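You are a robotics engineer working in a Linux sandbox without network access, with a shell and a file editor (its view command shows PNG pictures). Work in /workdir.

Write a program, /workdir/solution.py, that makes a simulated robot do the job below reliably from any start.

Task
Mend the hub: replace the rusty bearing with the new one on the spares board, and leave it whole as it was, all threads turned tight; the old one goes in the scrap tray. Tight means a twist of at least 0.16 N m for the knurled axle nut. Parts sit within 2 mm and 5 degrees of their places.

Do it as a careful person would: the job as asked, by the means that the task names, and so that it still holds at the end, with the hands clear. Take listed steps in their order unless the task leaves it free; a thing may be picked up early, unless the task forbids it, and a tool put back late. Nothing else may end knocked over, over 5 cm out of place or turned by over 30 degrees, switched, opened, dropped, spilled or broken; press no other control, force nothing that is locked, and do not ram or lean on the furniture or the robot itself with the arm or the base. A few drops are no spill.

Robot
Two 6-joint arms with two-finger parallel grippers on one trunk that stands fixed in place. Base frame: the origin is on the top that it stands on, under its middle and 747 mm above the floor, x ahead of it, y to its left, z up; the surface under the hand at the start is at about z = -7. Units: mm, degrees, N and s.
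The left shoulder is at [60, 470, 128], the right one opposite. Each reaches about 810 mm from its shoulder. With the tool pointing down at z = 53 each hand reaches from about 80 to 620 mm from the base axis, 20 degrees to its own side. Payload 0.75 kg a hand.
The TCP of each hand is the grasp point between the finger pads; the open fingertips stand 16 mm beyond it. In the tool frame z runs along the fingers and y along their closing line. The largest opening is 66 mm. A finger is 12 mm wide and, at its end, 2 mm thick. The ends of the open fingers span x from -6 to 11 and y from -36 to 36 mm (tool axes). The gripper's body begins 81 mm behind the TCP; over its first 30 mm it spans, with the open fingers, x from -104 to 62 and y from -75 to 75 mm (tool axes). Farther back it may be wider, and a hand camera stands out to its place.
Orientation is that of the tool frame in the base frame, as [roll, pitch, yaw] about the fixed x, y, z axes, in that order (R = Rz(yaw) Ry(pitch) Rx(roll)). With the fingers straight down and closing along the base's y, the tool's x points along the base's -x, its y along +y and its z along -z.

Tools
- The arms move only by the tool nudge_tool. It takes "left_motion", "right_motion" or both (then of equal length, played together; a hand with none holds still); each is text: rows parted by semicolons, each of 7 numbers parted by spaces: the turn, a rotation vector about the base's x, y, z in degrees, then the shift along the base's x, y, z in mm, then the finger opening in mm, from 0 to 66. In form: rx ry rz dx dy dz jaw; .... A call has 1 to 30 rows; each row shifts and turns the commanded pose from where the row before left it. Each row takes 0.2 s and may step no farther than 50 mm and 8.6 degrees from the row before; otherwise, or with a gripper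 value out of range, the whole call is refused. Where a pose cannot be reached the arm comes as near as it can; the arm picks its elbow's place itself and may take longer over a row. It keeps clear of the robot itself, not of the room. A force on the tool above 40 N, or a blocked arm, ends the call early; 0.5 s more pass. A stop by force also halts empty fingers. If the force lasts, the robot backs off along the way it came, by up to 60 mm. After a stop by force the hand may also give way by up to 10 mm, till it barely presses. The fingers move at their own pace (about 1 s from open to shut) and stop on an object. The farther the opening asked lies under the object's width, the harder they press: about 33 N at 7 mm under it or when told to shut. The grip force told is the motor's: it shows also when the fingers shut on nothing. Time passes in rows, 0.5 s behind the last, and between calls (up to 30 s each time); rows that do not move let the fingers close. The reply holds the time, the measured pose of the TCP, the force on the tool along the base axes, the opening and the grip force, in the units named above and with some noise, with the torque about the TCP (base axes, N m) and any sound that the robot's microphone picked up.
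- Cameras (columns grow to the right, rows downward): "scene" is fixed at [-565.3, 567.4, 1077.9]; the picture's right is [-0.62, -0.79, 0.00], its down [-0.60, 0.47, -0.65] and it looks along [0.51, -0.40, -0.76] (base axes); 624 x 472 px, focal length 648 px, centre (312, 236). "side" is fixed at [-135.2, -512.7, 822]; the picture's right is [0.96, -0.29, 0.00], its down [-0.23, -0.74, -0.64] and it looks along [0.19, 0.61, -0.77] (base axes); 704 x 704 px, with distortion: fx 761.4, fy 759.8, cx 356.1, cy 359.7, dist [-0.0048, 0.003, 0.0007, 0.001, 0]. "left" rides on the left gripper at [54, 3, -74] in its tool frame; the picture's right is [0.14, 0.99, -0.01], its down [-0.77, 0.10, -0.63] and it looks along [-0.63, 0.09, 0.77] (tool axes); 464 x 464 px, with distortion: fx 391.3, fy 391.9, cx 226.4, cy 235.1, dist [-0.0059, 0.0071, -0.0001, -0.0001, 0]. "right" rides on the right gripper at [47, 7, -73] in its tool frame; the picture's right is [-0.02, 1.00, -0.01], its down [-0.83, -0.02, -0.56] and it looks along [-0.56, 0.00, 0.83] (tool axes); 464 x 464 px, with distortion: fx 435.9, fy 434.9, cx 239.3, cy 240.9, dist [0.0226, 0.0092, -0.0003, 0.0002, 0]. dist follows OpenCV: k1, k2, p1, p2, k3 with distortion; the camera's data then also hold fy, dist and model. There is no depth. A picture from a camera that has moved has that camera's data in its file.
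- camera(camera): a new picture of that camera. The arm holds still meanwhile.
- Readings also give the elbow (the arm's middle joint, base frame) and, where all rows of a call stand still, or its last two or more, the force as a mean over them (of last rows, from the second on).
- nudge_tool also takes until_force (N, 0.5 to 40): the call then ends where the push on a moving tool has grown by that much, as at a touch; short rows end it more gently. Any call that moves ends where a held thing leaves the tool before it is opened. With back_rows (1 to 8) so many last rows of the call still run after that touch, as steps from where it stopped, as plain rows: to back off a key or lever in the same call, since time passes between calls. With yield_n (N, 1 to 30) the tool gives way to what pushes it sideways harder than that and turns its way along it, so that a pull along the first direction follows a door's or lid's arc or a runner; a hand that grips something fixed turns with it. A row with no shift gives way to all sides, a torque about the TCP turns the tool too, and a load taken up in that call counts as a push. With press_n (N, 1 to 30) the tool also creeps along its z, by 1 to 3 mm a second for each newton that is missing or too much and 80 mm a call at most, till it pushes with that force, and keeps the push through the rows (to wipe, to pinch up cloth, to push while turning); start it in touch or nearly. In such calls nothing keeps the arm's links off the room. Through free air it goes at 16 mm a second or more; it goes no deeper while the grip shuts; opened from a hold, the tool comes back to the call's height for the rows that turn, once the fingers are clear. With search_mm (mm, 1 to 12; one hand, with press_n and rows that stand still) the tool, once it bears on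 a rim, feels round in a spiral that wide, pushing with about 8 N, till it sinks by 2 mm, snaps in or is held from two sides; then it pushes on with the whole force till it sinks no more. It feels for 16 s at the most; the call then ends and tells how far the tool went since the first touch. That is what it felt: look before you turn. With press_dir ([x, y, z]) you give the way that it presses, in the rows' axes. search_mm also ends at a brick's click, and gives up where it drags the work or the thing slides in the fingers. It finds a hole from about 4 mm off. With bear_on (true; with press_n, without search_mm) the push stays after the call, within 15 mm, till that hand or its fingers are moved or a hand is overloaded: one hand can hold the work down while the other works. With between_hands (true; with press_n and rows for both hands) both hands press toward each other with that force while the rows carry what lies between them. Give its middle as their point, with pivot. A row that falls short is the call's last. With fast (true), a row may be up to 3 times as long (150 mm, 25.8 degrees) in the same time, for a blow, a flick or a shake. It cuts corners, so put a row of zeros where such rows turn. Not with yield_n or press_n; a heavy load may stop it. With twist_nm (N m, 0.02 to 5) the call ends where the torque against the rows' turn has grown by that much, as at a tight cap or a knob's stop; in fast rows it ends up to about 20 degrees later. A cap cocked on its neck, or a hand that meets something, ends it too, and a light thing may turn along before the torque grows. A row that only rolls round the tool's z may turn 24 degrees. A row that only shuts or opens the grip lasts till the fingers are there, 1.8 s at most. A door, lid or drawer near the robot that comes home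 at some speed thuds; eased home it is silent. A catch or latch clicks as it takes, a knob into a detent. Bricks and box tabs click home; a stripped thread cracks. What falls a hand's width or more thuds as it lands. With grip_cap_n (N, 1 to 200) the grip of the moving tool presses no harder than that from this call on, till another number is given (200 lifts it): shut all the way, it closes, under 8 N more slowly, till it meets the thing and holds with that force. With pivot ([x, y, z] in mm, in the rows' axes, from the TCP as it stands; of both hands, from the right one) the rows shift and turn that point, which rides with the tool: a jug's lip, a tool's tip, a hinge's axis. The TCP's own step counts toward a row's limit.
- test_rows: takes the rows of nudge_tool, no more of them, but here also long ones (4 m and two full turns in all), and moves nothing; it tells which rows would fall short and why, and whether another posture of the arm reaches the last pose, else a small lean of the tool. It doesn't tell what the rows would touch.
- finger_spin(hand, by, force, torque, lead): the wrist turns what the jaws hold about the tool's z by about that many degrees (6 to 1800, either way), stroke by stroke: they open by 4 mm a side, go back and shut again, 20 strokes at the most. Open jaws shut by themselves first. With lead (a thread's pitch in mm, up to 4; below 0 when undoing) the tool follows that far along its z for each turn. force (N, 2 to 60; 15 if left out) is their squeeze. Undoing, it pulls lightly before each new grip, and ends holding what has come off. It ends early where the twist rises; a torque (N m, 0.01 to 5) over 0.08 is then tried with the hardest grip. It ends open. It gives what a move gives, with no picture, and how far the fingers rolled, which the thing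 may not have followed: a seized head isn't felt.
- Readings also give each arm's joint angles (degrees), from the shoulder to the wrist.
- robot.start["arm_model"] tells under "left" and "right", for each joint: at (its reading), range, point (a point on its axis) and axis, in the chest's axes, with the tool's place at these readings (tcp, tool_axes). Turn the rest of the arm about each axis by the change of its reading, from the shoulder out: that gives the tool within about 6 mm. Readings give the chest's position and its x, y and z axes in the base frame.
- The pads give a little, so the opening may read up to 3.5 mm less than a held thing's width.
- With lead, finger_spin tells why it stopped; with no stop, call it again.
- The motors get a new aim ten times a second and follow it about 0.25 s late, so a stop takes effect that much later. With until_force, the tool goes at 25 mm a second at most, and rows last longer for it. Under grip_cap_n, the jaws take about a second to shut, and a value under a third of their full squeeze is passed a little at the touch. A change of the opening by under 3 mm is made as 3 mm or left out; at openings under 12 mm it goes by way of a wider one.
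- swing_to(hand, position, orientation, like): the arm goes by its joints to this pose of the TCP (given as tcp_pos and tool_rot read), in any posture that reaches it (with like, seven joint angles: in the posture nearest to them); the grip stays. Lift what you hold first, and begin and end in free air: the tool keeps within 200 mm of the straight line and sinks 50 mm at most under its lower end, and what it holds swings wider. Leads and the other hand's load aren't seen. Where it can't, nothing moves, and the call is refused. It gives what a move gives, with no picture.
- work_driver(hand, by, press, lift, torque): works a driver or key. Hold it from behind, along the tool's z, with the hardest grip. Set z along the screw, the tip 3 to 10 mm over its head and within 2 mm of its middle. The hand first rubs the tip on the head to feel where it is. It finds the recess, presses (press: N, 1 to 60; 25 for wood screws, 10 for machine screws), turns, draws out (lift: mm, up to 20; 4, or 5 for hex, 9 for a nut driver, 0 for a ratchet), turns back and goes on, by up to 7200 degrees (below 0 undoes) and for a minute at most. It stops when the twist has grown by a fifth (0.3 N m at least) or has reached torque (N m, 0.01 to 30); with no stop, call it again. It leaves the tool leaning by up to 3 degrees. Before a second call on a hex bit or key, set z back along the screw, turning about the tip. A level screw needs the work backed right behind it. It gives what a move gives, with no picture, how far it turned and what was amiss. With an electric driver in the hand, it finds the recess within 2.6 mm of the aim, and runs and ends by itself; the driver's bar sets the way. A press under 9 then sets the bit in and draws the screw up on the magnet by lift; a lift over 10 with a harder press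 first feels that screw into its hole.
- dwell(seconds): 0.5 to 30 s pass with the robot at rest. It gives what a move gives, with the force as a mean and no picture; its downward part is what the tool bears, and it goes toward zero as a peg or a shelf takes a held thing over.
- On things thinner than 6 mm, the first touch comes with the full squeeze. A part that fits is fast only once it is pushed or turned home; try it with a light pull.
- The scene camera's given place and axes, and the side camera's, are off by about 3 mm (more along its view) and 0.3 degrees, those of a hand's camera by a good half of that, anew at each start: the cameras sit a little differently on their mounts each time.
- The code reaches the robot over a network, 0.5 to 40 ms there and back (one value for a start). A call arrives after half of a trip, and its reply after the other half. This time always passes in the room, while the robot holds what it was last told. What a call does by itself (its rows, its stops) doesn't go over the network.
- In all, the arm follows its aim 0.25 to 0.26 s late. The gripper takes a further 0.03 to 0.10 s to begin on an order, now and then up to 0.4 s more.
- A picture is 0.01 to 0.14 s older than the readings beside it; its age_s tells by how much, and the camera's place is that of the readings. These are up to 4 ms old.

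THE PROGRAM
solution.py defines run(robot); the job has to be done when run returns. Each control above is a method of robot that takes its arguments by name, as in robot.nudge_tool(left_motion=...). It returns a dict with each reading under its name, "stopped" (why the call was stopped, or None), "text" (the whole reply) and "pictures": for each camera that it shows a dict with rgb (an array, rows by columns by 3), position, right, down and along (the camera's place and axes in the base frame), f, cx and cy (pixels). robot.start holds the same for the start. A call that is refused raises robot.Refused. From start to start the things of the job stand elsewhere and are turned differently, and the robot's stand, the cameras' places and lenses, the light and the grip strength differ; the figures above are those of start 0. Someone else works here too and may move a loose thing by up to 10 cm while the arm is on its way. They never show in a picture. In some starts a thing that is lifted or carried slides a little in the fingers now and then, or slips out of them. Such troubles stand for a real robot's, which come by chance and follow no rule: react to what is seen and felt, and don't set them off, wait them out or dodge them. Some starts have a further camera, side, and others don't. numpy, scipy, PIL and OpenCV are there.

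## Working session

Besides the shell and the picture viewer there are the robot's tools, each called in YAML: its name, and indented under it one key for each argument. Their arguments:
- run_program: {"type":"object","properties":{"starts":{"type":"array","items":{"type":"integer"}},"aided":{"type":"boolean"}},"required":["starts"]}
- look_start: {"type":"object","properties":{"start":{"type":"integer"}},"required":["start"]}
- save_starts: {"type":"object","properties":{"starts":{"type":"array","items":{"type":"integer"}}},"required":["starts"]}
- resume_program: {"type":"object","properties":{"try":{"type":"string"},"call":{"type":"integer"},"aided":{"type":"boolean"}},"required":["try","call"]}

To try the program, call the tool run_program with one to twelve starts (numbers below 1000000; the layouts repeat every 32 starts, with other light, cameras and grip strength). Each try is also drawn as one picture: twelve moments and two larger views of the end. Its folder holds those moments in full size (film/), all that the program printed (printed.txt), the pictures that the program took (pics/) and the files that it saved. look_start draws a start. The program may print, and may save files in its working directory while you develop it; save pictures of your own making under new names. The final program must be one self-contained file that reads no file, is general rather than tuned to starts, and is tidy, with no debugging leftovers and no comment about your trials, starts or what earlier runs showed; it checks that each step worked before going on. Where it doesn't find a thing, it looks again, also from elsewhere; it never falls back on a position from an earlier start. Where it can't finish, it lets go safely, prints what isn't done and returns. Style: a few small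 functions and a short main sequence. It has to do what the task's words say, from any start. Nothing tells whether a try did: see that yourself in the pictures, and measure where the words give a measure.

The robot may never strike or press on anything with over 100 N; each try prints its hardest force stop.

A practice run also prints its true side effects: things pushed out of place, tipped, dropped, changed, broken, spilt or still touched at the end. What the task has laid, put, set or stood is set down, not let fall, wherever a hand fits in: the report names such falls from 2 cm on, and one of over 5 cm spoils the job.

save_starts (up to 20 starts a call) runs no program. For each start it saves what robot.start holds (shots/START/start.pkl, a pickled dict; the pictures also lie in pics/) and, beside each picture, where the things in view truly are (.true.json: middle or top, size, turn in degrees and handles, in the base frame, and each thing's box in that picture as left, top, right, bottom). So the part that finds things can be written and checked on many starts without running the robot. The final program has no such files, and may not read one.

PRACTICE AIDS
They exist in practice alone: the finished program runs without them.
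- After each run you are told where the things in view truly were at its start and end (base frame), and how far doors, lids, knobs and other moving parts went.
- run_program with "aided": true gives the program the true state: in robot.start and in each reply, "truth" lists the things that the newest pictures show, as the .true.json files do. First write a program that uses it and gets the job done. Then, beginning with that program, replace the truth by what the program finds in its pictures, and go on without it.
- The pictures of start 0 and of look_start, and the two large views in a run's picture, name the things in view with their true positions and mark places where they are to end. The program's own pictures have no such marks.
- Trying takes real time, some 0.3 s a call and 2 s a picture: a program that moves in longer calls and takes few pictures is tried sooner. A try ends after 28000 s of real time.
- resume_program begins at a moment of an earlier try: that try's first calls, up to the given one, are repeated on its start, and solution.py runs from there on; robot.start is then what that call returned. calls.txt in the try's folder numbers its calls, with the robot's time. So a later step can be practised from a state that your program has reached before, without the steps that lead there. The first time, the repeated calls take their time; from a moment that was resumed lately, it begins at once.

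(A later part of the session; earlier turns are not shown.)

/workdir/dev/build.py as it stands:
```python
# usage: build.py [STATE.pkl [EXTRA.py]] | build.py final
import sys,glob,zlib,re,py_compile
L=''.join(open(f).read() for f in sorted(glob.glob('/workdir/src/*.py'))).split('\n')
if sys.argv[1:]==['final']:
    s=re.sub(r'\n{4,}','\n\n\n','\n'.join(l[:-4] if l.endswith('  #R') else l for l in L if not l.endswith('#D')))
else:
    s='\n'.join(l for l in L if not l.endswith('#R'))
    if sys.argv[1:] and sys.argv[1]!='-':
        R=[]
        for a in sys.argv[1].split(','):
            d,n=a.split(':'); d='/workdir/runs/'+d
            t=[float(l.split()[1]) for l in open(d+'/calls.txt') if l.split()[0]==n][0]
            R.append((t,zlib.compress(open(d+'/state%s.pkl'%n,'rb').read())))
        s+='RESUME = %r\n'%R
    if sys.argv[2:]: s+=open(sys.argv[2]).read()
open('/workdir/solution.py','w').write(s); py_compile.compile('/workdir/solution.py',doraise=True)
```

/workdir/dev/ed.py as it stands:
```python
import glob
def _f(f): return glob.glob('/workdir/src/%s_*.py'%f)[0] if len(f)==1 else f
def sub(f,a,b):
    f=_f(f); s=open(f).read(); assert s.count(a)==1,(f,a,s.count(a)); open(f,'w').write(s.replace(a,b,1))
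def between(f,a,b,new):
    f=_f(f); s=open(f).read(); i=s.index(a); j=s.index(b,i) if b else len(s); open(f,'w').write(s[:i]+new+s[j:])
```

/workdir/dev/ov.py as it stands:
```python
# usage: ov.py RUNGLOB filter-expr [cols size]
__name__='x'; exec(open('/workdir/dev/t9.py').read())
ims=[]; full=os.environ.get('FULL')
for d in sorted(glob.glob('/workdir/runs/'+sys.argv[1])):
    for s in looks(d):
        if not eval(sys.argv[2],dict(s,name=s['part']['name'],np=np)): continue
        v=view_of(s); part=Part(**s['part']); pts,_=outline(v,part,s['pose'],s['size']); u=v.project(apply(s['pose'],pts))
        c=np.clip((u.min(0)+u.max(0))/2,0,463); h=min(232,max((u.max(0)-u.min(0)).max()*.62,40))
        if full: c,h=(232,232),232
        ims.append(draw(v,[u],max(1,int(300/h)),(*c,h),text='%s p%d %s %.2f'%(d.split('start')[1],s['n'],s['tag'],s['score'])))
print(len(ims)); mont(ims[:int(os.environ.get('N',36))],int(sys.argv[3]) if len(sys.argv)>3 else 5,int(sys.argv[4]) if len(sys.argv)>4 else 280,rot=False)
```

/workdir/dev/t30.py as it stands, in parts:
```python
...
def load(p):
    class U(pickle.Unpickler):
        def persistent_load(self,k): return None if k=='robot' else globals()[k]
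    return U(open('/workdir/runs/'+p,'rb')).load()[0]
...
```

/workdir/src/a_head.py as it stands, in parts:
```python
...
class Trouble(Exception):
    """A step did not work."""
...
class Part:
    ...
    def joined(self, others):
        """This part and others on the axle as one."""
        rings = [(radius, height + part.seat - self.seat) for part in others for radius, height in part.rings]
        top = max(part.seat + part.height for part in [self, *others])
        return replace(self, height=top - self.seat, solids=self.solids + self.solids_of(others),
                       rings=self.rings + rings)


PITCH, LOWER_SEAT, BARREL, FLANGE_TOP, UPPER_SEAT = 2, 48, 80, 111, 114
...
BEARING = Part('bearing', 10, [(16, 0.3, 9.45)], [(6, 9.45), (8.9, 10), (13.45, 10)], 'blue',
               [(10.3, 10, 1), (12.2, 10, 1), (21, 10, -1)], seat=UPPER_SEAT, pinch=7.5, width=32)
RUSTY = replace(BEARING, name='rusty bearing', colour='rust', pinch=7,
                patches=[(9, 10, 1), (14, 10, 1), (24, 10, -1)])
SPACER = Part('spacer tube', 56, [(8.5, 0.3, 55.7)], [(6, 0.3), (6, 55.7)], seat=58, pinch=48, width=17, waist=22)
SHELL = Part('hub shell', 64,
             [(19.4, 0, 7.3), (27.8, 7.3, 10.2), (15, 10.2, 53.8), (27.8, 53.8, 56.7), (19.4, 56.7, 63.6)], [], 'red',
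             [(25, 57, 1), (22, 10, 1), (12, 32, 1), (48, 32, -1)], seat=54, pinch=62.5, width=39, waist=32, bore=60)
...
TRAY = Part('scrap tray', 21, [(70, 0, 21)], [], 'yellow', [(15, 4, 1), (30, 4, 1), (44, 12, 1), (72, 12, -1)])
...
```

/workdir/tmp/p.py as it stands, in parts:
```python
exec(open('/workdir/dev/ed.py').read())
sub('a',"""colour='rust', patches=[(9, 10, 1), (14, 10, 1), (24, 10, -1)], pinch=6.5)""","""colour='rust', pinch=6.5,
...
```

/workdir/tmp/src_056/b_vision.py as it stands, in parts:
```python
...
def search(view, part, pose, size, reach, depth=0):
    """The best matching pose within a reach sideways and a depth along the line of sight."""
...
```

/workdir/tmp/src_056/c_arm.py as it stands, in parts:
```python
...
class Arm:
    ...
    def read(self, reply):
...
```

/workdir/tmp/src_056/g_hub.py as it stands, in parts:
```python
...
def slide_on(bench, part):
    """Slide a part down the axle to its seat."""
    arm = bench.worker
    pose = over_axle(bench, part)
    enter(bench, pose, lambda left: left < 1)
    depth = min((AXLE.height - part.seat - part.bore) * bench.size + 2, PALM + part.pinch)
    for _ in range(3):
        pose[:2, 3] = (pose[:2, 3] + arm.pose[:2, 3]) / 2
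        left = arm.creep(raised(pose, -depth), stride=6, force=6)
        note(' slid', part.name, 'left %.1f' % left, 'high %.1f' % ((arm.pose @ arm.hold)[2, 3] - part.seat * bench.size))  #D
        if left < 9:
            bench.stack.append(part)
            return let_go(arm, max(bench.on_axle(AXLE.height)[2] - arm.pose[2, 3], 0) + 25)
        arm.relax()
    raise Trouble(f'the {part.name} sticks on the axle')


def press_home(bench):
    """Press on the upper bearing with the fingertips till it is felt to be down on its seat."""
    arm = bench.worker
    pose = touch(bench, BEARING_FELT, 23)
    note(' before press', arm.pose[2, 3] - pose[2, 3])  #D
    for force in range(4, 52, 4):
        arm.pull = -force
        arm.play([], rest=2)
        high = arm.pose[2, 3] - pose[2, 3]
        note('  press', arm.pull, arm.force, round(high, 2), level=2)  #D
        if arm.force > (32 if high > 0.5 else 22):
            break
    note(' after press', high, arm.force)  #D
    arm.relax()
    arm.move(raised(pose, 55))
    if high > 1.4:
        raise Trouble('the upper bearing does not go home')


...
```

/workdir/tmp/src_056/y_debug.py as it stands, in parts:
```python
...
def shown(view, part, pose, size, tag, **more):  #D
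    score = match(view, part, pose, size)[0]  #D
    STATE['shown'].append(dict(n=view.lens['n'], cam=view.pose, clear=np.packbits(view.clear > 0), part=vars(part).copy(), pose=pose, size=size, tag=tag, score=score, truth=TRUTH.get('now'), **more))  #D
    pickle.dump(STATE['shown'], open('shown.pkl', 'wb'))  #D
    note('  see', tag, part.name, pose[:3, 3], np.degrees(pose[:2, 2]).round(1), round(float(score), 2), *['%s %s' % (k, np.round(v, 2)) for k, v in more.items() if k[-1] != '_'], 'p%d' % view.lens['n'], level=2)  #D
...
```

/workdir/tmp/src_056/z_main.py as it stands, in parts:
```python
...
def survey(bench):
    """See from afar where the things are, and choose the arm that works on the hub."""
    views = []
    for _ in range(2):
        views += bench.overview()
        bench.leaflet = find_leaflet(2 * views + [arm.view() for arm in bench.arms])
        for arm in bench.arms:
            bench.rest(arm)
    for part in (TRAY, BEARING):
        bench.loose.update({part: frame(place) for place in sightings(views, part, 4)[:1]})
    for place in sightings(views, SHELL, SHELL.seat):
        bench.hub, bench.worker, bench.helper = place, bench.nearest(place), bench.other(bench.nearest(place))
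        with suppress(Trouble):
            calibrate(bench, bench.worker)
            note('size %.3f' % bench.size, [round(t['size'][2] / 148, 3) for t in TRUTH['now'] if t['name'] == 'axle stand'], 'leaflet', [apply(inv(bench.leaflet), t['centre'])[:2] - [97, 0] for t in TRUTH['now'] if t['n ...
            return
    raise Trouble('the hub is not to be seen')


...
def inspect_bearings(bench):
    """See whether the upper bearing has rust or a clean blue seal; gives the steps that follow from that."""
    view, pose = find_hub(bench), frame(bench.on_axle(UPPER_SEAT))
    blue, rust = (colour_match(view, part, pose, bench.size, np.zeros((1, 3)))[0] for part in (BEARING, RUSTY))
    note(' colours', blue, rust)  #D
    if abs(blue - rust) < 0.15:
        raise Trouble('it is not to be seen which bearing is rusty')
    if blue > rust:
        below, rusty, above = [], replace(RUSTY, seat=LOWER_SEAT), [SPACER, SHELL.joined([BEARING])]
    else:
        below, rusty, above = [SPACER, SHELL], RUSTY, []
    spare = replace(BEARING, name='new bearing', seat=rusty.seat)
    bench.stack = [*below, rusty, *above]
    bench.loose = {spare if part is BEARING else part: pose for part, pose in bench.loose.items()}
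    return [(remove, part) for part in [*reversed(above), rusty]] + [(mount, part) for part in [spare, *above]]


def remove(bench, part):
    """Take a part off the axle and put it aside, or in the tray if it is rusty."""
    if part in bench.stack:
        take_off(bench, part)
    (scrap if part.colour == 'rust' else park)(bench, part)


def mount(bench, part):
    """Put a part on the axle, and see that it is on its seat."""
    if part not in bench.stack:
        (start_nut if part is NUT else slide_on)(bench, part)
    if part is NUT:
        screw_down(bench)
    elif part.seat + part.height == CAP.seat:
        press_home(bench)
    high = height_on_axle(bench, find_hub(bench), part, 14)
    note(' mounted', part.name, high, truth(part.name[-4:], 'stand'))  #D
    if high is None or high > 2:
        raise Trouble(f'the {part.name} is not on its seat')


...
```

```bash
cd /workdir && sed -n '/STEP inspect/,/STEP mount hub shell/p' runs/060_start197/all.txt | grep -v travel | cut -c1-215 | head -36; python3 - <<'E'
import pickle
for s in pickle.load(open('/workdir/runs/060_start197/shown.pkl','rb')):
    if 30<s['n']<80 and s['tag'] in('hub','hand','loose'):
        print(s['n'],s['tag'],s['part']['name'][:9],[(t['name'][:5],*[round(v) for v in t['centre']],t.get('tilt')) for t in s['truth'] if t['name'] in('bearing','hub shell')])
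E
```

```text
270/345 STEP inspect_bearings [('axle st', 151, 42, 75, 0)]
273/350   see hub hub shell [153.59  39.99  54.29] [ 0.3 -0.1] 0.66 p35
273/350  colours 0.79801977 0.025910532
273/350 STEP remove hub shell [('axle st', 151, 42, 75, 0), ('hub she', 151, 42, 87, 0)]
276/353   see hub hub shell [153.69  39.83  54.21] [ 0.3 -0. ] 0.67 p36
279/355   see hub hub shell [153.42  39.16  54.25] [ 0.3 -0. ] 0.65 p37
290/368    creep 1 34.6/5 24.4/5 16.9/5 10.9/6 7.6/5 4.6/5 1.9/5 1.8/4 1.1/4 0.1/5 aim 0.7 [-0.37 -0.35] trim [-0.3  0.3 -0.4 -0.2  0.1 -0.2]
292/370  grasp hub shell 39.8 33.5 f 4.8 [ 0.75  0.14 62.73]
293/370   see hand hub shell [153.1   39.62  52.24] [ 0.4 -0.4] 0.88 scores [0.88 0.8  0.5  0.36] slid [ 0.6  -0.66  1.68  0.25  0.54  0.  ] free [ 0.61 -0.67  1.72  0.26  0.55  0.  ] p38
317/398    creep -1 98.0/9 93.5/10 87.7/10 81.6/9 75.2/10 70.7/9 62.4/9 57.6/9 50.8/8 45.7/7 39.9/8 32.3/9 28.8/9 23.3/8 14.5/8 9.9/9 6.1/10 4.1/9 3.1/10 2.1/10 1.0/9 1.0/8 0.7/8 -1.3/8 aim -4.6 [ 0.5  -0.07] trim [
321/404   see hand hub shell [228.47 285.53  48.86] [-0.2 -0.1] 0.89 scores [0.89 0.81 0.53 0.43] slid [-0.14 -0.02  0.09  0.01 -0.1  -0.  ] free [-0.13 -0.02  0.08  0.01 -0.09 -0.  ] p39
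330/414    creep 1 15.0/4 9.8/4 5.4/4 3.4/4 2.4/5 2.1/4 0.9/4 -0.1/4 aim -0.2 [0.14 0.09] trim [-0.3  0.3 -0.3 -0.3 -0.1  0.1]
342/426    creep 1 19.1/4 17.9/5 16.9/4 15.8/5 14.7/4 13.9/4 11.9/3 11.8/5 10.9/4 10.1/5 9.2/5 8.7/8 aim 7.8 [ 0.84 -0.7 ] trim [-0.3 -0.1  0.1 -0.1 -0.3 -0.2]
342/426  set hub shell [228.78 283.33  -3.29]
345/430 STEP remove spacer tube [('axle st', 151, 42, 75, 0)]
348/434   see hub axle [153.22  39.84   0.21] [0.2 0.1] 0.66 p40
351/436   see hub axle [153.06  39.45   0.42] [ 0.3 -0.1] 0.67 p41
361/448    creep 1 45.2/6 36.0/6 24.5/4 17.4/5 12.1/5 7.0/5 4.5/5 2.8/4 -0.4/4 aim 3.0 [0.78 0.08] trim [-0.1  0.1 -0.1  0.1 -0.2  0.1]
363/451  grasp spacer tube 17.0 33.3 f 4.6 [ 0.19  0.54 47.47]
364/451   see hand spacer tube [152.53  40.87  58.7 ] [ 0.4 -0.2] 0.68 scores [0.68 0.6  0.35 0.37] slid [ 1.77 -0.94 -0.12  0.33  0.33 -0.  ] free [ 1.78 -0.95 -0.04  0.34  0.38 -0.  ] p42
383/473    creep -1 90.0/8 85.0/7 78.4/7 73.4/8 67.5/7 61.1/8 55.0/7 48.9/7 43.1/7 37.2/7 31.5/8 25.1/8 19.2/7 13.0/8 5.9/6 4.8/8 2.5/7 2.5/6 -0.7/6 aim 2.0 [-1.37  0.66] trim [-0.2  0.4 -0.6 -0.1  0.4  0.2]
387/480   see hand spacer tube [-78.99 232.62  48.05] [0. 1.] 0.87 scores [0.87 0.79 0.51 0.47] slid [-1.38  0.23  0.69 -0.31 -1.09 -0.  ] free [-1.44  0.24  0.82 -0.29 -1.07 -0.  ] p43
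395/489    creep 1 13.9/5 9.5/5 5.6/4 5.2/6 3.1/6 2.0/5 0.4/5 aim 0.6 [-0.44  0.35] trim [-0.4  0.1 -0.1  0.1 -0.  -0.4]
404/497    creep 1 19.8/5 18.3/5 17.3/3 16.0/2 14.3/3 13.6/4 12.7/4 12.4/7 12.4/12 aim 11.6 [-0.69 -1.19] trim [-0.4 -0.   0.   0.3 -0.2 -0.4]
404/497  set spacer tube [-80.84 230.62   0.42]
407/502 STEP remove rusty bearing [('axle st', 151, 42, 75, 0), ('bearing', 12, -276, 3, 0), ('bearing', 229, 285, 65, 0)]
410/507   see hub axle [154.79  36.6   -0.18] [-0.3  1.2] 0.66 p44
413/510   see hub axle [152.14  41.84   0.21] [0.6 0.3] 0.59 p45
431/535    creep 1 97.8/6 88.2/6 78.0/6 68.3/5 58.3/5 47.2/6 38.3/6 27.8/5 18.8/6 12.9/6 8.5/5 5.0/6 3.5/4 0.9/4 1.2/6 1.2/6 -0.6/6 aim -1.6 [1.59 0.16] trim [ 0.1  0.3 -0.3 -0.4  0.   0.5]
433/537  grasp rusty bearing 31.3 33.2 f 0.2 [3.52 1.35 5.38]
434/537   see hand rusty bearing [153.05  39.66  46.17] [0.4 0.2] 0.65 scores [0.65 0.57 0.47 0.28] slid [-1.51 -1.47  3.13  0.34  0.   -0.2 ] free [-1.59 -1.47  3.28  0.39 -0.05 -0.22] p46
455/562    creep -1 99.2/11 93.0/10 88.0/11 81.7/11 76.7/11 69.5/11 63.1/11 57.4/7 51.6/10 45.4/11 40.3/11 34.5/11 28.6/11 22.6/11 16.5/11 11.3/9 7.6/11 4.9/8 3.0/8 0.9/8 -0.5/7 aim 3.0 [-1.66 -0.16] trim [ 0.3  0.7
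459/568   tray [ 80. 205.   0.] 32.0
462/570   tray [ 90. 224.   0.] 32.0
465/573   tray [ 90. 224.   0.] 39.395431207184416
468/577   see hand rusty bearing [104.69 217.2   52.95] [0. 0.] 0.82 scores [0.82 0.75 0.64 0.5 ] slid [-0.2   0.    0.36  0.23  0.06 -0.13] free [-0.2  -0.01  0.36  0.27  0.12 -0.15] p50
31 hub hub shell [('beari', 12, -276, 3, 0), ('hub s', 151, 42, 87, 0), ('beari', 151, 42, 121, 0)]
32 hub hub shell [('beari', 12, -276, 3, 0), ('hub s', 151, 42, 87, 0), ('beari', 151, 42, 121, 0)]
33 hand dust cap [('beari', 12, -276, 3, 0), ('hub s', 151, 42, 87, 0), ('beari', 151, 42, 121, 0)]
34 hand dust cap [('beari', 12, -276, 3, 0), ('hub s', 151, 42, 87, 0), ('beari', 151, 42, 121, 0)]
35 hub hub shell [('beari', 12, -276, 3, 0), ('hub s', 151, 42, 87, 0), ('beari', 151, 42, 121, 0)]
36 hub hub shell [('beari', 12, -276, 3, 0), ('hub s', 151, 42, 87, 0), ('beari', 151, 42, 121, 0)]
37 hub hub shell [('beari', 12, -276, 3, 0), ('hub s', 151, 42, 87, 0), ('beari', 151, 42, 121, 0)]
38 hand hub shell [('beari', 12, -276, 3, 0), ('hub s', 151, 42, 87, 0), ('beari', 151, 42, 121, 0)]
39 hand hub shell [('beari', 12, -276, 3, 0), ('hub s', 228, 287, 84, 1), ('beari', 228, 287, 118, 1)]
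40 hub axle [('beari', 12, -276, 3, 0), ('hub s', 229, 285, 31, 0), ('beari', 229, 285, 65, 0)]
41 hub axle [('beari', 12, -276, 3, 0), ('hub s', 229, 285, 31, 0), ('beari', 229, 285, 65, 0)]
42 hand spacer tu [('beari', 12, -276, 3, 0), ('hub s', 229, 285, 31, 0), ('beari', 229, 285, 65, 0)]
43 hand spacer tu [('beari', 12, -276, 3, 0), ('hub s', 229, 285, 31, 0), ('beari', 229, 285, 65, 0)]
44 hub axle [('beari', 12, -276, 3, 0), ('hub s', 229, 285, 31, 0), ('beari', 229, 285, 65, 0)]
45 hub axle [('beari', 12, -276, 3, 0), ('hub s', 229, 285, 31, 0), ('beari', 229, 285, 65, 0)]
46 hand rusty bea [('beari', 12, -276, 3, 0), ('hub s', 229, 285, 31, 0), ('beari', 229, 285, 65, 0)]
50 hand rusty bea [('beari', 12, -276, 3, 0), ('hub s', 229, 285, 31, 0), ('beari', 229, 285, 65, 0)]
51 loose rusty bea [('beari', 12, -276, 3, 0), ('hub s', 229, 285, 31, 0), ('beari', 229, 285, 65, 0)]
52 loose new beari [('beari', 12, -276, 3, 0), ('hub s', 229, 285, 31, 0), ('beari', 229, 285, 65, 0)]
53 loose new beari [('beari', 12, -276, 3, 0), ('hub s', 229, 285, 31, 0), ('beari', 229, 285, 65, 0)]
54 hand new beari [('beari', 13, -276, 3, 0), ('hub s', 229, 285, 31, 0), ('beari', 229, 285, 65, 0)]
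55 hand new beari [('beari', 108, -106, 58, 1), ('hub s', 229, 285, 31, 0), ('beari', 229, 285, 65, 0)]
56 loose new beari [('beari', 108, -106, 3, 0), ('hub s', 229, 285, 31, 0), ('beari', 229, 285, 65, 0)]
57 hand new beari [('beari', 109, -106, 3, 0), ('hub s', 229, 285, 31, 0), ('beari', 229, 285, 65, 0)]
58 hub axle [('beari', 198, 65, 209, 0), ('hub s', 229, 285, 31, 0), ('beari', 229, 285, 65, 0)]
59 hand new beari [('beari', 152, 44, 170, 1), ('hub s', 229, 285, 31, 0), ('beari', 229, 285, 65, 0)]
60 hub axle [('beari', 151, 43, 53, 0), ('hub s', 229, 285, 31, 0), ('beari', 229, 285, 65, 0)]
61 loose spacer tu [('beari', 151, 43, 53, 0), ('hub s', 229, 285, 31, 0), ('beari', 229, 285, 65, 0)]
62 loose spacer tu [('beari', 151, 43, 53, 0), ('hub s', 229, 285, 31, 0), ('beari', 229, 285, 65, 0)]
63 hand spacer tu [('beari', 151, 43, 53, 0), ('hub s', 229, 285, 31, 0), ('beari', 229, 285, 65, 0)]
64 hub axle [('beari', 151, 43, 53, 0), ('hub s', 229, 285, 31, 0), ('beari', 229, 285, 65, 0)]
65 hand spacer tu [('beari', 151, 43, 53, 0), ('hub s', 229, 285, 31, 0), ('beari', 229, 285, 65, 0)]
66 hub axle [('beari', 151, 42, 53, 0), ('hub s', 229, 285, 31, 0), ('beari', 229, 285, 65, 0)]
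67 loose hub shell [('beari', 151, 42, 53, 0), ('hub s', 229, 285, 31, 0), ('beari', 229, 285, 65, 0)]
68 loose hub shell [('beari', 151, 42, 53, 0), ('hub s', 229, 285, 31, 0), ('beari', 229, 285, 65, 0)]
69 hand hub shell [('beari', 151, 42, 53, 0), ('hub s', 229, 285, 31, 0), ('beari', 229, 285, 65, 0)]
70 hub axle [('beari', 151, 42, 53, 0), ('hub s', 232, 93, 230, 0), ('beari', 232, 93, 264, 0)]
71 hand hub shell [('beari', 151, 42, 53, 0), ('hub s', 153, 43, 195, 0), ('beari', 153, 43, 229, 0)]
72 hub hub shell [('beari', 151, 43, 53, 0), ('hub s', 151, 43, 87, 0), ('beari', 154, 42, 154, 21)]
73 hub hub shell [('beari', 151, 42, 53, 1), ('hub s', 152, 43, 87, 1), ('beari', 162, 45, 132, 90)]
74 loose dust cap [('beari', 151, 42, 53, 1), ('hub s', 152, 43, 87, 1), ('beari', 162, 45, 132, 90)]
75 loose dust cap [('beari', 151, 42, 53, 1), ('hub s', 152, 43, 87, 1), ('beari', 162, 45, 132, 90)]
76 hand dust cap [('beari', 151, 42, 53, 1), ('hub s', 152, 43, 87, 1), ('beari', 162, 45, 132, 90)]
77 hub hub shell [('beari', 151, 42, 53, 1), ('hub s', 152, 43, 87, 1), ('beari', 162, 45, 132, 90)]
78 hand dust cap [('beari', 151, 42, 53, 1), ('hub s', 152, 43, 87, 1), ('beari', 162, 45, 132, 90)]
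79 hub hub shell [('beari', 151, 42, 53, 1), ('hub s', 152, 43, 87, 1), ('beari', 162, 45, 132, 90)]
```

```bash
cd /workdir && python3 dev/ov.py '060_start197' 'name=="hub shell" and 33<s["n"]<80' 5 260 2>&1 | tail -2
```

```text
  File "<string>", line 1, in <module>
NameError: name 's' is not defined
```

View /workdir/tmp/m.png

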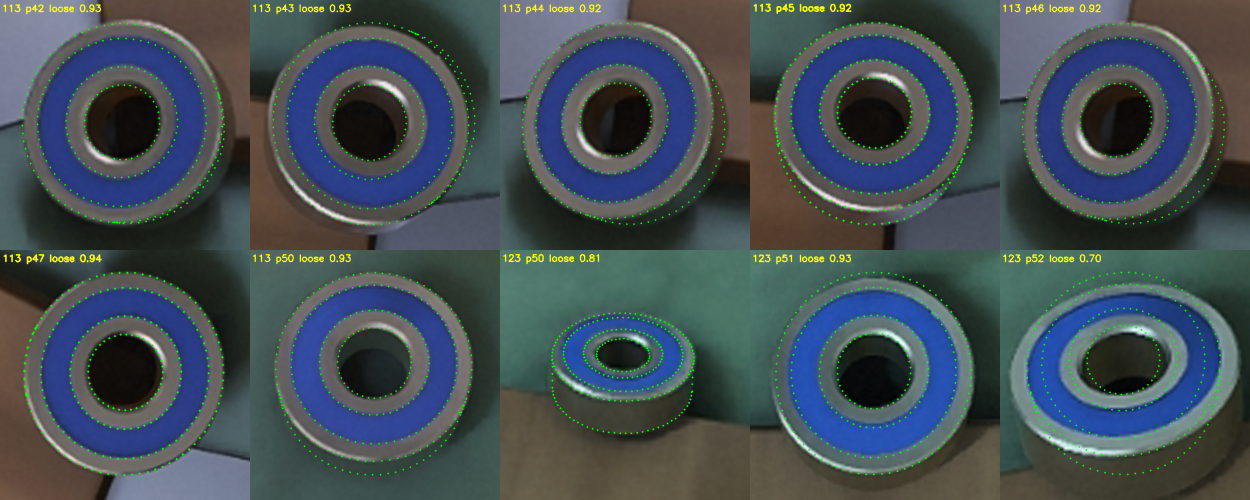

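```bash
cd /workdir && for d in runs/03[5-9]* runs/04* runs/05* runs/06*; do grep -B1 'enter hub shell' $d/all.txt 2>/dev/null | grep creep | sed -E 's/.*creep 1 //; s/ trim.*//' | awk -v d=${d:5} '{n=split($0,a," aim"); m=split(a[1],b," "); s=""; for(i=1;i<=m;i++){split(b[i],c,"/"); if(c[1]<6) s=s" "b[i]}; print d,s,"|",a[2]}'; done | cut -c1-150
```

```text
039_start3  5.5/3 4.6/3 4.1/4 3.2/4 3.2/5 3.1/8 |  1.9 [0.03 0.1 ]
039_start3  3.9/4 1.5/4 -1.1/0 |  1.0 [0.34 0.15]
040_start24  5.5/4 5.0/4 4.6/3 3.8/4 3.4/4 1.7/4 1.6/5 -0.1/4 |  1.1 [-0.55  0.33]
040_start25  5.5/2 4.2/3 4.2/1 3.9/4 3.9/4 2.0/3 2.0/0 2.0/3 1.3/3 0.8/3 -0.7/3 |  -2.8 [-0.99  0.03]
040_start4  3.8/1 3.9/2 3.9/2 3.4/4 3.3/9 |  0.2 [0.16 0.02]
040_start4  5.9/3 5.9/3 4.9/4 3.9/3 3.4/4 1.7/3 0.8/4 -1.0/4 |  -2.0 [ 0.72 -0.02]
040_start8  5.1/3 5.0/2 5.1/3 4.3/3 3.8/5 2.6/3 1.5/4 0.5/3 -0.9/4 |  -0.3 [-0.07 -0.25]
045_start25  5.3/2 4.2/4 4.1/7 4.1/9 |  4.2 [0.47 0.37]
045_start25  5.4/3 4.0/3 2.8/4 1.8/2 1.1/2 0.6/4 -1.1/3 |  1.0 [-1.11  0.35]
045_start39  5.6/4 3.1/4 1.5/3 1.1/4 0.8/4 -1.6/5 |  4.0 [0.53 0.41]
045_start41  5.3/3 4.5/8 |  6.7 [-0.05 -0.22]
045_start41  5.2/2 4.3/6 4.4/3 4.4/6 |  6.0 [0.68 0.12]
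045_start41  4.9/3 3.0/7 3.0/5 2.9/11 |  4.0 [-0.17  0.58]
045_start41  5.3/4 4.6/6 4.6/6 4.6/7 4.5/10 |  5.0 [ 0.56 -0.27]
045_start41  4.5/3 4.2/8 |  7.0 [ 0.44 -0.25]
045_start41  3.5/1 3.5/1 3.4/2 3.4/8 |  4.0 [0.21 0.65]
045_start41  5.1/2 4.9/2 4.4/7 |  8.0 [ 0.47 -0.46]
045_start41  4.7/3 3.5/0 3.3/5 3.2/10 |  4.7 [-0.55  0.19]
045_start41  5.6/0 5.5/4 4.5/5 4.4/12 |  5.0 [-0.34 -0.53]
045_start41  5.9/2 4.7/4 4.7/6 |  6.0 [ 0.25 -0.81]
045_start41  5.8/-2 4.6/3 4.1/3 3.5/6 |  5.0 [-0.84 -0.54]
045_start41  4.8/2 3.8/4 3.0/6 2.7/4 0.5/4 -0.1/3 |  2.0 [-1.36 -0.21]
045_start61  5.7/4 4.4/5 3.8/6 3.3/4 1.4/4 0.6/4 0.6/4 -1.4/5 |  -0.1 [-0.24  0.11]
046_start5  4.6/2 4.6/1 3.9/4 3.7/7 2.9/6 0.4/5 0.4/3 -0.1/6 |  4.3 [-1.95 -0.06]
050_start32  5.8/4 5.6/2 5.3/3 3.5/3 2.8/6 1.1/3 0.8/3 -0.7/4 |  4.2 [-0.68 -0.24]
050_start35  4.9/3 3.3/5 3.0/9 |  3.4 [ 0.73 -0.15]
050_start35  4.5/-2 4.5/0 4.2/4 4.1/4 4.1/9 |  3.0 [-0.3   0.66]
050_start35  5.2/2 4.8/3 2.0/3 1.3/3 0.8/-0 0.1/3 |  2.0 [ 1.26 -0.5 ]
050_start36  5.9/4 5.2/4 3.9/3 3.5/7 3.4/7 1.0/3 -0.0/3 |  2.1 [ 0.4 -0.1]
050_start40  4.8/3 3.0/3 2.8/3 2.2/3 2.2/3 0.9/3 0.1/4 |  1.4 [-0.25 -0.2 ]
050_start43  4.2/4 2.8/4 1.1/4 1.0/1 1.0/3 0.6/5 -0.3/5 |  0.3 [-0.34  0.71]
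053_start46  2.4/-2 2.4/0 2.4/2 2.4/2 2.3/4 0.6/3 -0.0/3 |  2.1 [ 0.   -0.01]
054_start48  4.7/3 3.4/3 2.5/4 2.0/2 0.7/3 0.0/2 |  4.2 [0.8  0.06]
054_start53  5.6/4 5.3/3 5.4/6 4.4/9 |  5.7 [-0.28  0.5 ]
054_start53  5.0/4 3.6/3 3.4/6 3.3/7 3.2/6 1.3/4 0.0/4 |  1.0 [-0.53  0.74]
054_start56  5.3/4 5.2/4 3.6/2 3.6/4 1.9/3 0.2/4 |  2.3 [0.38 0.33]
054_start60  5.5/1 5.5/0 5.1/7 5.1/6 4.9/11 |  4.7 [ 0.55 -0.79]
054_start60  5.9/1 5.0/3 3.9/5 3.4/5 2.6/4 1.2/2 0.1/4 |  2.0 [-0.75 -0.51]
054_start63  5.8/3 4.4/4 3.4/4 1.8/4 1.3/3 -0.5/4 |  1.7 [-0.12 -0.19]
054_start66  5.3/1 5.3/2 4.6/2 3.4/2 3.4/3 3.1/4 2.6/5 -0.1/5 |  1.4 [0.39 0.12]
060_start192  4.4/3 4.4/4 2.3/3 0.5/2 0.2/3 |  5.3 [0.5  0.41]
060_start194  4.8/4 4.3/4 3.4/4 2.5/5 1.7/4 0.6/4 -0.2/5 |  -0.3 [1.2  0.53]
060_start195  4.2/-3 4.1/1 3.8/1 1.3/4 -0.4/3 |  3.1 [-0.13  0.31]
060_start196  5.6/2 5.6/4 4.2/4 2.9/1 2.8/4 2.0/5 1.3/4 -0.3/4 |  1.2 [ 0.23 -0.52]
060_start197  5.8/3 5.2/2 4.5/3 3.6/6 1.7/8 1.5/9 1.0/11 |  3.4 [ 0.45 -0.62]
060_start199  5.3/2 4.5/2 4.4/4 4.3/10 |  6.3 [-0.13 -0.33]
060_start199  5.2/-4 5.2/3 4.2/5 4.2/7 4.1/7 4.0/7 3.8/10 |  1.0 [-0.08 -0.5 ]
060_start199  4.0/4 3.9/6 3.9/5 3.3/10 |  5.0 [-0.08 -0.17]
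060_start199  4.9/3 3.7/4 3.4/3 3.4/4 1.4/4 0.3/5 |  5.0 [ 0.15 -1.68]
060_start200  5.5/4 4.7/4 2.6/4 1.4/5 0.6/4 0.0/4 |  1.3 [0.14 0.2 ]
060_start201  5.0/4 2.9/4 2.8/3 2.8/6 2.3/9 |  4.5 [-0.44  0.28]
060_start201  3.8/-1 3.4/7 |  6.0 [-0.41 -0.6 ]
060_start201  5.9/2 3.8/-0 3.7/7 |  8.0 [0.8  0.58]
060_start201  5.4/3 3.8/3 2.4/4 1.9/4 1.9/7 1.9/7 2.1/12 |  1.0 [-1.04  0.23]
060_start201  4.1/2 3.6/1 3.6/4 3.5/4 3.3/6 2.7/6 2.6/10 |  2.0 [-0.73 -0.16]
060_start201  5.9/4 4.2/3 4.0/3 3.5/11 |  4.0 [ 0.59 -0.33]
060_start201  5.4/3 5.0/4 2.9/4 2.5/4 1.3/4 0.5/4 -1.4/4 |  1.0 [-0.99 -0.35]
060_start203  4.3/4 3.9/3 2.9/5 2.4/4 2.4/4 1.4/4 -0.6/1 |  1.4 [0.06 0.11]
```

```bash
cd /workdir && for d in runs/05[047]* runs/06*; do grep '  pull [0-9]' $d/all.txt 2>/dev/null | head -3 | sed -E "s/.* pull //; s/\[\(.*//" | tr -s ' ' | paste -s -d'|' | sed "s/^/${d:5} /" | grep '\[' ; done | cut -c1-170; grep -B2 -A14 'held thing left' runs/060_start201/all.txt | grep -v travel | cut -c1-200
```

```text
050_start33 5.0 [-0.12 -0.29 0.97] -6.5 0.21 29.2 |5.7 [ 0.29 -0.39 1.46] -4.4 -0.23 29.2 |6.4 [-0.1 -0.5 2.48] -14.3 0.12 29.2 
050_start38 5.0 [-0.07 -0.19 0.29] -0.7 0.13 32.8 |5.7 [-0.24 -0.24 0.61] -6.0 -0.14 32.8 |6.4 [0.25 0.02 1.17] -8.2 0.2 32.8 
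050_start44 5.0 [-0.38 -0.14 0.07] -12.2 0.21 28.9 |5.7 [-0.23 -0.17 1.43] -9.9 -0.3 28.9 |6.4 [-0.09 -0.14 2.36] -11.7 0.28 28.9 
054_start47 5.0 [0.02 0.07 0.11] -10.9 0.23 32.0 |5.7 [-0.29 0.19 0.8 ] -1.5 -0.22 32.0 |6.4 [-0.29 0.51 1.19] -6.9 0.31 32.0 
054_start51 5.0 [-0. -0.31 0.1 ] -8.4 0.13 30.4 |5.7 [ 0.09 -0.24 1.72] -10.1 -0.15 30.4 |6.4 [ 0.12 -0.38 5.36] -4.7 0.03 30.4 
054_start52 5.0 [0.08 0.01 0.27] -10.5 0.21 28.9 |5.7 [-0.13 -0.04 1.66] -7.9 -0.26 28.9 |6.4 [-0.31 0.37 2.37] -9.3 0.2 28.9 
054_start58 5.0 [0.06 0.33 0.49] -11.4 0.3 32.5 |5.7 [0.41 0.35 1.61] -8.5 -0.22 32.5 |6.4 [0.27 0.53 2.1 ] -10.8 0.26 32.5 
054_start62 5.0 [0.07 0.17 0.76] -8.1 0.24 33.1 |5.7 [0.33 0.3 1.22] -10.0 -0.25 33.1 |6.4 [0.08 0.37 1.95] -9.3 0.26 33.1 
057_start145 5.0 [-0.34 -0.25 0.85] -9.4 0.48 29.2 |5.7 [-0.15 -0.26 1.84] -8.7 -0.28 29.2 |6.4 [-0.32 0.29 4.15] -7.9 0.1 29.2 
057_start155 5.0 [0.67 0.33 0.61] -9.6 0.23 28.3 |5.7 [0.38 0.15 1.41] -10.2 -0.25 28.3 |6.4 [0.68 0.14 2.3 ] -5.8 0.2 28.3 
057_start177 5.0 [0.13 0.17 1. ] -10.8 0.23 28.6 |5.7 [0.34 0.57 1.8 ] -5.3 -0.14 28.6 |6.4 [0.14 0.48 2.5 ] -9.5 0.1 28.6 
057_start187 5.0 [ 0.19 -0.14 0.1 ] -4.2 0.28 28.9 |5.7 [ 0.43 -0.12 0.38] -7.4 -0.27 28.9 |6.4 [ 0.22 -0.12 1.58] -9.3 0.24 28.9 
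060_start193 5.0 [0.08 0.47 0.49] -8.8 0.2 29.4 |5.7 [0.37 0.41 1.39] -9.0 -0.23 29.3 |6.4 [0.11 0.28 2.49] -17.3 0.14 29.3 
060_start198 5.0 [ 0.2 -0.33 -0.1 ] -6.7 0.19 32.7 |5.7 [ 0.26 -0.49 0.12] -13.2 -0.24 32.7 |6.4 [-0.04 -0.32 1.03] -13.0 0.24 32.5 
060_start202 5.0 [-0.11 0.03 0.21] -12.4 0.22 32.4 |5.7 [ 0.79 -0.49 0.92] -12.1 -0.35 31.9 |6.4 [ 0.77 -0.36 1.3 ] -11.7 0.34 31.9 
304/386   see hand hub shell [-55.3  165.58  48.69] [ 0.4 -1. ] 0.9 scores [0.9  0.82 0.55 0.42] slid [-0.5  -0.71  0.21  0.49  0.51 -0.01] free [-0.5  -0.72  0.21  0.5   0.51 -0.01] p38
310/393   ! left ['stopped in row 2 (left hand): the held thing left the tool; the commanded pose is now the measured one'] [-51.27 165.34  77.34] [-0.9, -1.2, 0.9]
310/393 TROUBLE the left arm was stopped on its way | remove:1616 park:1241 put_aside:1172 set_down:1140 creep:545 move:534 play:491
317/400 STEP remove hub shell [('axle st', 167, 61, 75, 0), ('hub she', -52, 163, 30, 0)]
320/402   see loose hub shell [-49.19 167.04  -0.29] [-0.2 -0.1] 0.73 scores [0.73 0.73 0.73] p39
323/406   see loose hub shell [-49.68 166.69  -0.34] [-0.3 -0.2] 0.74 scores [0.74 0.73 0.74] p40
331/416    creep 1 13.5/6 10.0/5 6.3/5 3.4/5 2.5/6 1.2/4 0.2/5 aim 1.2 [-0.29  0.37] trim [-0.1 -0.   0.1 -0.2 -0.   0.1]
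333/418  grasp hub shell 41.3 32.7 f 1.0 [-0.51  0.37 65.52]
334/418   see hand hub shell [-50.49 167.08  -1.12] [-0.2 -0.2] 0.91 scores [0.91 0.83 0.56 0.65] slid [ 0.63 -0.55  1.01 -0.04  0.04  0.  ] free [ 0.63 -0.55  1.02 -0.04  0.04  0.  ] p41
338/423   see hand hub shell [-52.09 165.05  48.98] [ 0.1 -0.1] 0.9 scores [0.9  0.82 0.54 0.41] slid [-0.35 -0.16  0.02  0.13 -0.29 -0.  ] free [-0.35 -0.16  0.02  0.14 -0.3  -0.  ] p42
346/432    creep 1 13.3/4 9.0/4 6.1/3 3.9/4 1.7/4 0.8/4 0.0/3 aim 1.3 [-0.01 -0.72] trim [ 0.1  0.1 -0.1  0.  -0.1 -0.1]
357/442    creep 1 19.3/2 18.4/3 16.9/3 16.2/4 15.1/4 14.2/4 13.1/2 12.3/3 11.0/3 10.6/4 10.6/11 aim 10.3 [-0.09 -0.61] trim [ 0.1 -0.1  0.1 -0.1 -0.5  0. ]
357/442  set hub shell [-52.02 163.48  -1.42]
```

```bash
cd /workdir && cat > dev/t36.py <<'E'
import glob,re,numpy as np
from collections import defaultdict
D=defaultdict(list)
P={'hub shell':62.5,'new bearing':7.5,'dust cap':9,'spacer tube':48}
for d in sorted(glob.glob('/workdir/runs/04[05]*')+glob.glob('/workdir/runs/05[04]*')+glob.glob('/workdir/runs/06*')):
    L=open(d+'/all.txt').read().split('\n'); size=None; step=''
    for i,l in enumerate(L):
        m=re.search(r' size ([\d.]+)',l)
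        if m: size=float(m[1])
        if 'STEP' in l: step=l.split()[2]
        m=re.search(r'grasp (\w+ \w+) ([\d.]+) .*\[(.*)\]',l)
        if m and size and m[1] in P and 'slid' in L[i+1]:
            z=float(m[3].split()[2])+float(re.search(r'slid \[(.*?)\]',L[i+1])[1].split()[2])
            D[m[1],step].append(z-P[m[1]]*size)
for k in D: print(k,len(D[k]),np.percentile(D[k],[0,10,25,50,75,90,100]).round(1))
E
python3 dev/t36.py; grep -h -B3 'held thing left' runs/0[3-6]*/all.txt | grep -E 'held thing|see hand|grasp' | cut -c1-170 | tail -24
```

```text
294/376   see hand hub shell [163.24  46.78  53.1 ] [ 0.1 -0.3] 0.84 scores [0.84 0.76 0.38 0.25] slid [ 0.85 -0.89  1.09  0.03  0.41  0.  ] free [ 0.85 -0.85  1.11 -0.  
317/406   ! left ['heard: thud', 'stopped in row 13 (left hand): the held thing left the tool; the commanded pose is now the measured one'] [247.18 184.1  192.07] [1.5, -
293/375   see hand hub shell [163.25  46.9   53.17] [ 0.2 -0.3] 0.87 scores [0.87 0.79 0.41 0.37] slid [ 0.89 -0.88  1.05  0.21  0.51 -0.  ] free [ 0.9  -0.89  1.09  0.22
317/408   ! left ['stopped in row 19 (left hand): the held thing left the tool; the commanded pose is now the measured one'] [239.93 294.37 115.83] [-1.6, 2.1, -2.3]
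515/648  grasp spacer tube 14.7 33.5 f -0.8 [20.86 -1.82 -0.6 ]
516/648   see hand spacer tube [ 300.62 -152.99   10.38] [-3.9 57.2] 0.76 scores [0.76 0.7  0.59 0.33] slid [ 0.87  1.82 -0.72 -0.    0.16  0.11] free [ 0.87  1.96 -0.68 
518/652   ! right ['stopped in row 5 (right hand): the held thing left the tool; the commanded pose is now the measured one'] [270.85 -94.8   81.27] [-2.1, -5.4, -2.5]
323/440   ! left ['stopped in row 1 (left hand): the held thing left the tool; the commanded pose is now the measured one'] [ 50.7    1.07 269.22] [-0.6, 0.7, 0.4]
530/782  grasp hub shell 39.2 33.4 f 1.0 [17.28  0.9  63.57]
531/782   see hand hub shell [184.16 -87.84  -0.45] [ 0.8 -0.3] 0.81 scores [0.81 0.74 0.37 0.44] slid [-1.26 -2.31  0.59  0.19  0.23 -0.05] free [-1.29 -2.31  0.63  0.19
532/785   ! left ['stopped in row 7 (left hand): the held thing left the tool; the commanded pose is now the measured one'] [185.11 -84.53 107.38] [-0.2, 7.2, -3.0]
243/308  grasp dust cap 20.7 33.3 f -1.1 [-0.01 -0.53  9.73]
244/308   see hand dust cap [175.82 -76.38 131.73] [ 0.1 -0.5] 0.8 scores [0.8  0.71 0.47 0.63] slid [ 0.62  0.37  0.43 -0.38 -0.22 -0.  ] free [ 0.56  0.38  0.67 -0.63  
247/313   ! right ['stopped in row 3 (right hand): the held thing left the tool; the commanded pose is now the measured one'] [175.4  -76.01 158.69] [1.4, -0.2, 1.2]
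978/1192   ! right ['stopped in row 10 (right hand): the held thing left the tool; the commanded pose is now the measured one'] [115.56 -60.16 138.46] [1.2, 9.3, 6.6]
639/809  grasp hub shell 39.3 33.2 f -0.5 [-0.06  1.13 64.88]
640/809   see hand hub shell [-48.99 236.92   2.95] [-0.1 -0.3] 0.91 scores [0.91 0.83 0.56 0.45] slid [ 0.3  -1.86 -0.65  0.16 -0.06 -0.  ] free [ 0.3  -1.86 -0.65  0.16
642/814   ! left ['stopped in row 8 (left hand): the held thing left the tool; the commanded pose is now the measured one'] [-12.79 215.53 170.04] [0.7, 0.8, -1.3]
729/999  grasp hub shell 39.3 32.8 f 3.5 [-0.29 -1.17 64.16]
730/999   see hand hub shell [214.94 -62.61   0.75] [ 0.3 -0.4] 0.93 scores [0.93 0.85 0.57 0.48] slid [0.58 0.36 0.04 0.1  0.13 0.  ] free [0.58 0.37 0.05 0.1  0.13 0.  
731/1001   ! left ['stopped in row 6 (left hand): the held thing left the tool; the commanded pose is now the measured one'] [216.24 -62.37  91.64] [1.0, -2.4, 1.5]
709/938   ! right ['stopped in row 11 (right hand): the held thing left the tool; the commanded pose is now the measured one'] [  77.45 -148.52  137.14] [1.0, -3.6, -3.2]
304/386   see hand hub shell [-55.3  165.58  48.69] [ 0.4 -1. ] 0.9 scores [0.9  0.82 0.55 0.42] slid [-0.5  -0.71  0.21  0.49  0.51 -0.01] free [-0.5  -0.72  0.21  0.5  
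310/393   ! left ['stopped in row 2 (left hand): the held thing left the tool; the commanded pose is now the measured one'] [-51.27 165.34  77.34] [-0.9, -1.2, 0.9]Traceback (most recent call last):
  File "/workdir/dev/t36.py", line 13, in <module>
    z=float(m[3].split()[2])+float(re.search(r'slid \[(.*?)\]',L[i+1])[1].split()[2])
                                   ~~~~~~~~~~~~~~~~~~~~~~~~~~~~~~~~~~~^^^
TypeError: 'NoneType' object is not subscriptable
```

```bash
cd /workdir && sed -i "s/'slid' in L/'slid [' in L/" dev/t36.py && python3 dev/t36.py
```

```text
('dust cap', 'remove') 53 [-2.6 -1.4 -0.7 -0.1  0.4  0.7  3.1]
('new bearing', 'mount') 70 [-6.8 -2.3 -1.7 -1.3 -0.5  0.   1.3]
('dust cap', 'mount') 44 [-2.5 -1.2 -0.8 -0.4 -0.1  0.5  1.1]
('hub shell', 'remove') 34 [-1.2 -0.8 -0.6 -0.1  0.4  1.1  1.6]
('spacer tube', 'remove') 31 [-2.2 -1.9 -1.6 -1.2 -0.9 -0.5 -0.1]
('spacer tube', 'mount') 28 [-1.4 -0.8  0.   0.6  1.2  1.4  1.5]
('hub shell', 'mount') 31 [-78.1  -0.8  -0.6  -0.2   0.3   0.9   1.4]
```

```bash
cd /workdir && python3 - <<'E'
exec(open('/workdir/dev/ed.py').read())
sub('a',"RUSTY = replace(BEARING,","SPARE = replace(BEARING, name='new bearing')\nRUSTY = replace(BEARING,")
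sub('z',"for part in (TRAY, BEARING):","for part in (TRAY, SPARE):")
between('z',"    if blue > rust:\n","def remove(",'''    if rust > blue:
        bench.stack = [SPACER, SHELL, RUSTY]
        return [(remove, RUSTY), (mount, SPARE)]
    bench.stack = [replace(RUSTY, seat=LOWER_SEAT), SPACER, SHELL.joined([BEARING])]
    # The shell goes back held by its bearing, so that the axle's end cannot push that out.
    mended = [replace(SPARE, seat=LOWER_SEAT), SPACER, replace(bench.stack[-1], pinch=68, width=BEARING.width)]
    return [(remove, part) for part in reversed(bench.stack)] + [(mount, part) for part in mended]


''')
sub('z','''    """Put a part on the axle, and see that it is on its seat."""
''','''    """Put a part on the axle, and see that it is on its seat."""
    bench.loose = {part if each.name == part.name else each: pose for each, pose in bench.loose.items()}
''')
sub('g',"lambda left: left < 1)","lambda left: left < 0.5)")
sub('g',"    if high > 1.4:\n        raise Trouble('the upper bearing does not go home')","    if not -3 < high < 1.4:\n        raise Trouble('the upper bearing is not felt on its seat')")
E
grep -h 'after press' runs/04[45]*/all.txt runs/05*/all.txt runs/06*/all.txt | awk '{printf "%.1f ",$4}'; python3 dev/build.py
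```

```text
-0.3 0.1 -0.5 -0.2 -0.2 -0.2 -0.1 0.2 -0.1 0.1 -0.4 -0.6 -0.0 -0.2 -0.1 -0.0 -0.1 0.2 0.1 -0.5 -0.3 0.1 -0.2 -0.4 -0.2 -0.6 0.2 0.0 -0.2 0.4 1.3 -0.2 0.4 -0.1 0.0 -0.1 0.0 -0.1 0.2 0.0 0.2 -7.4 -0.5 -0.3 -0.0 -0.2 -0.3 0.2 
```

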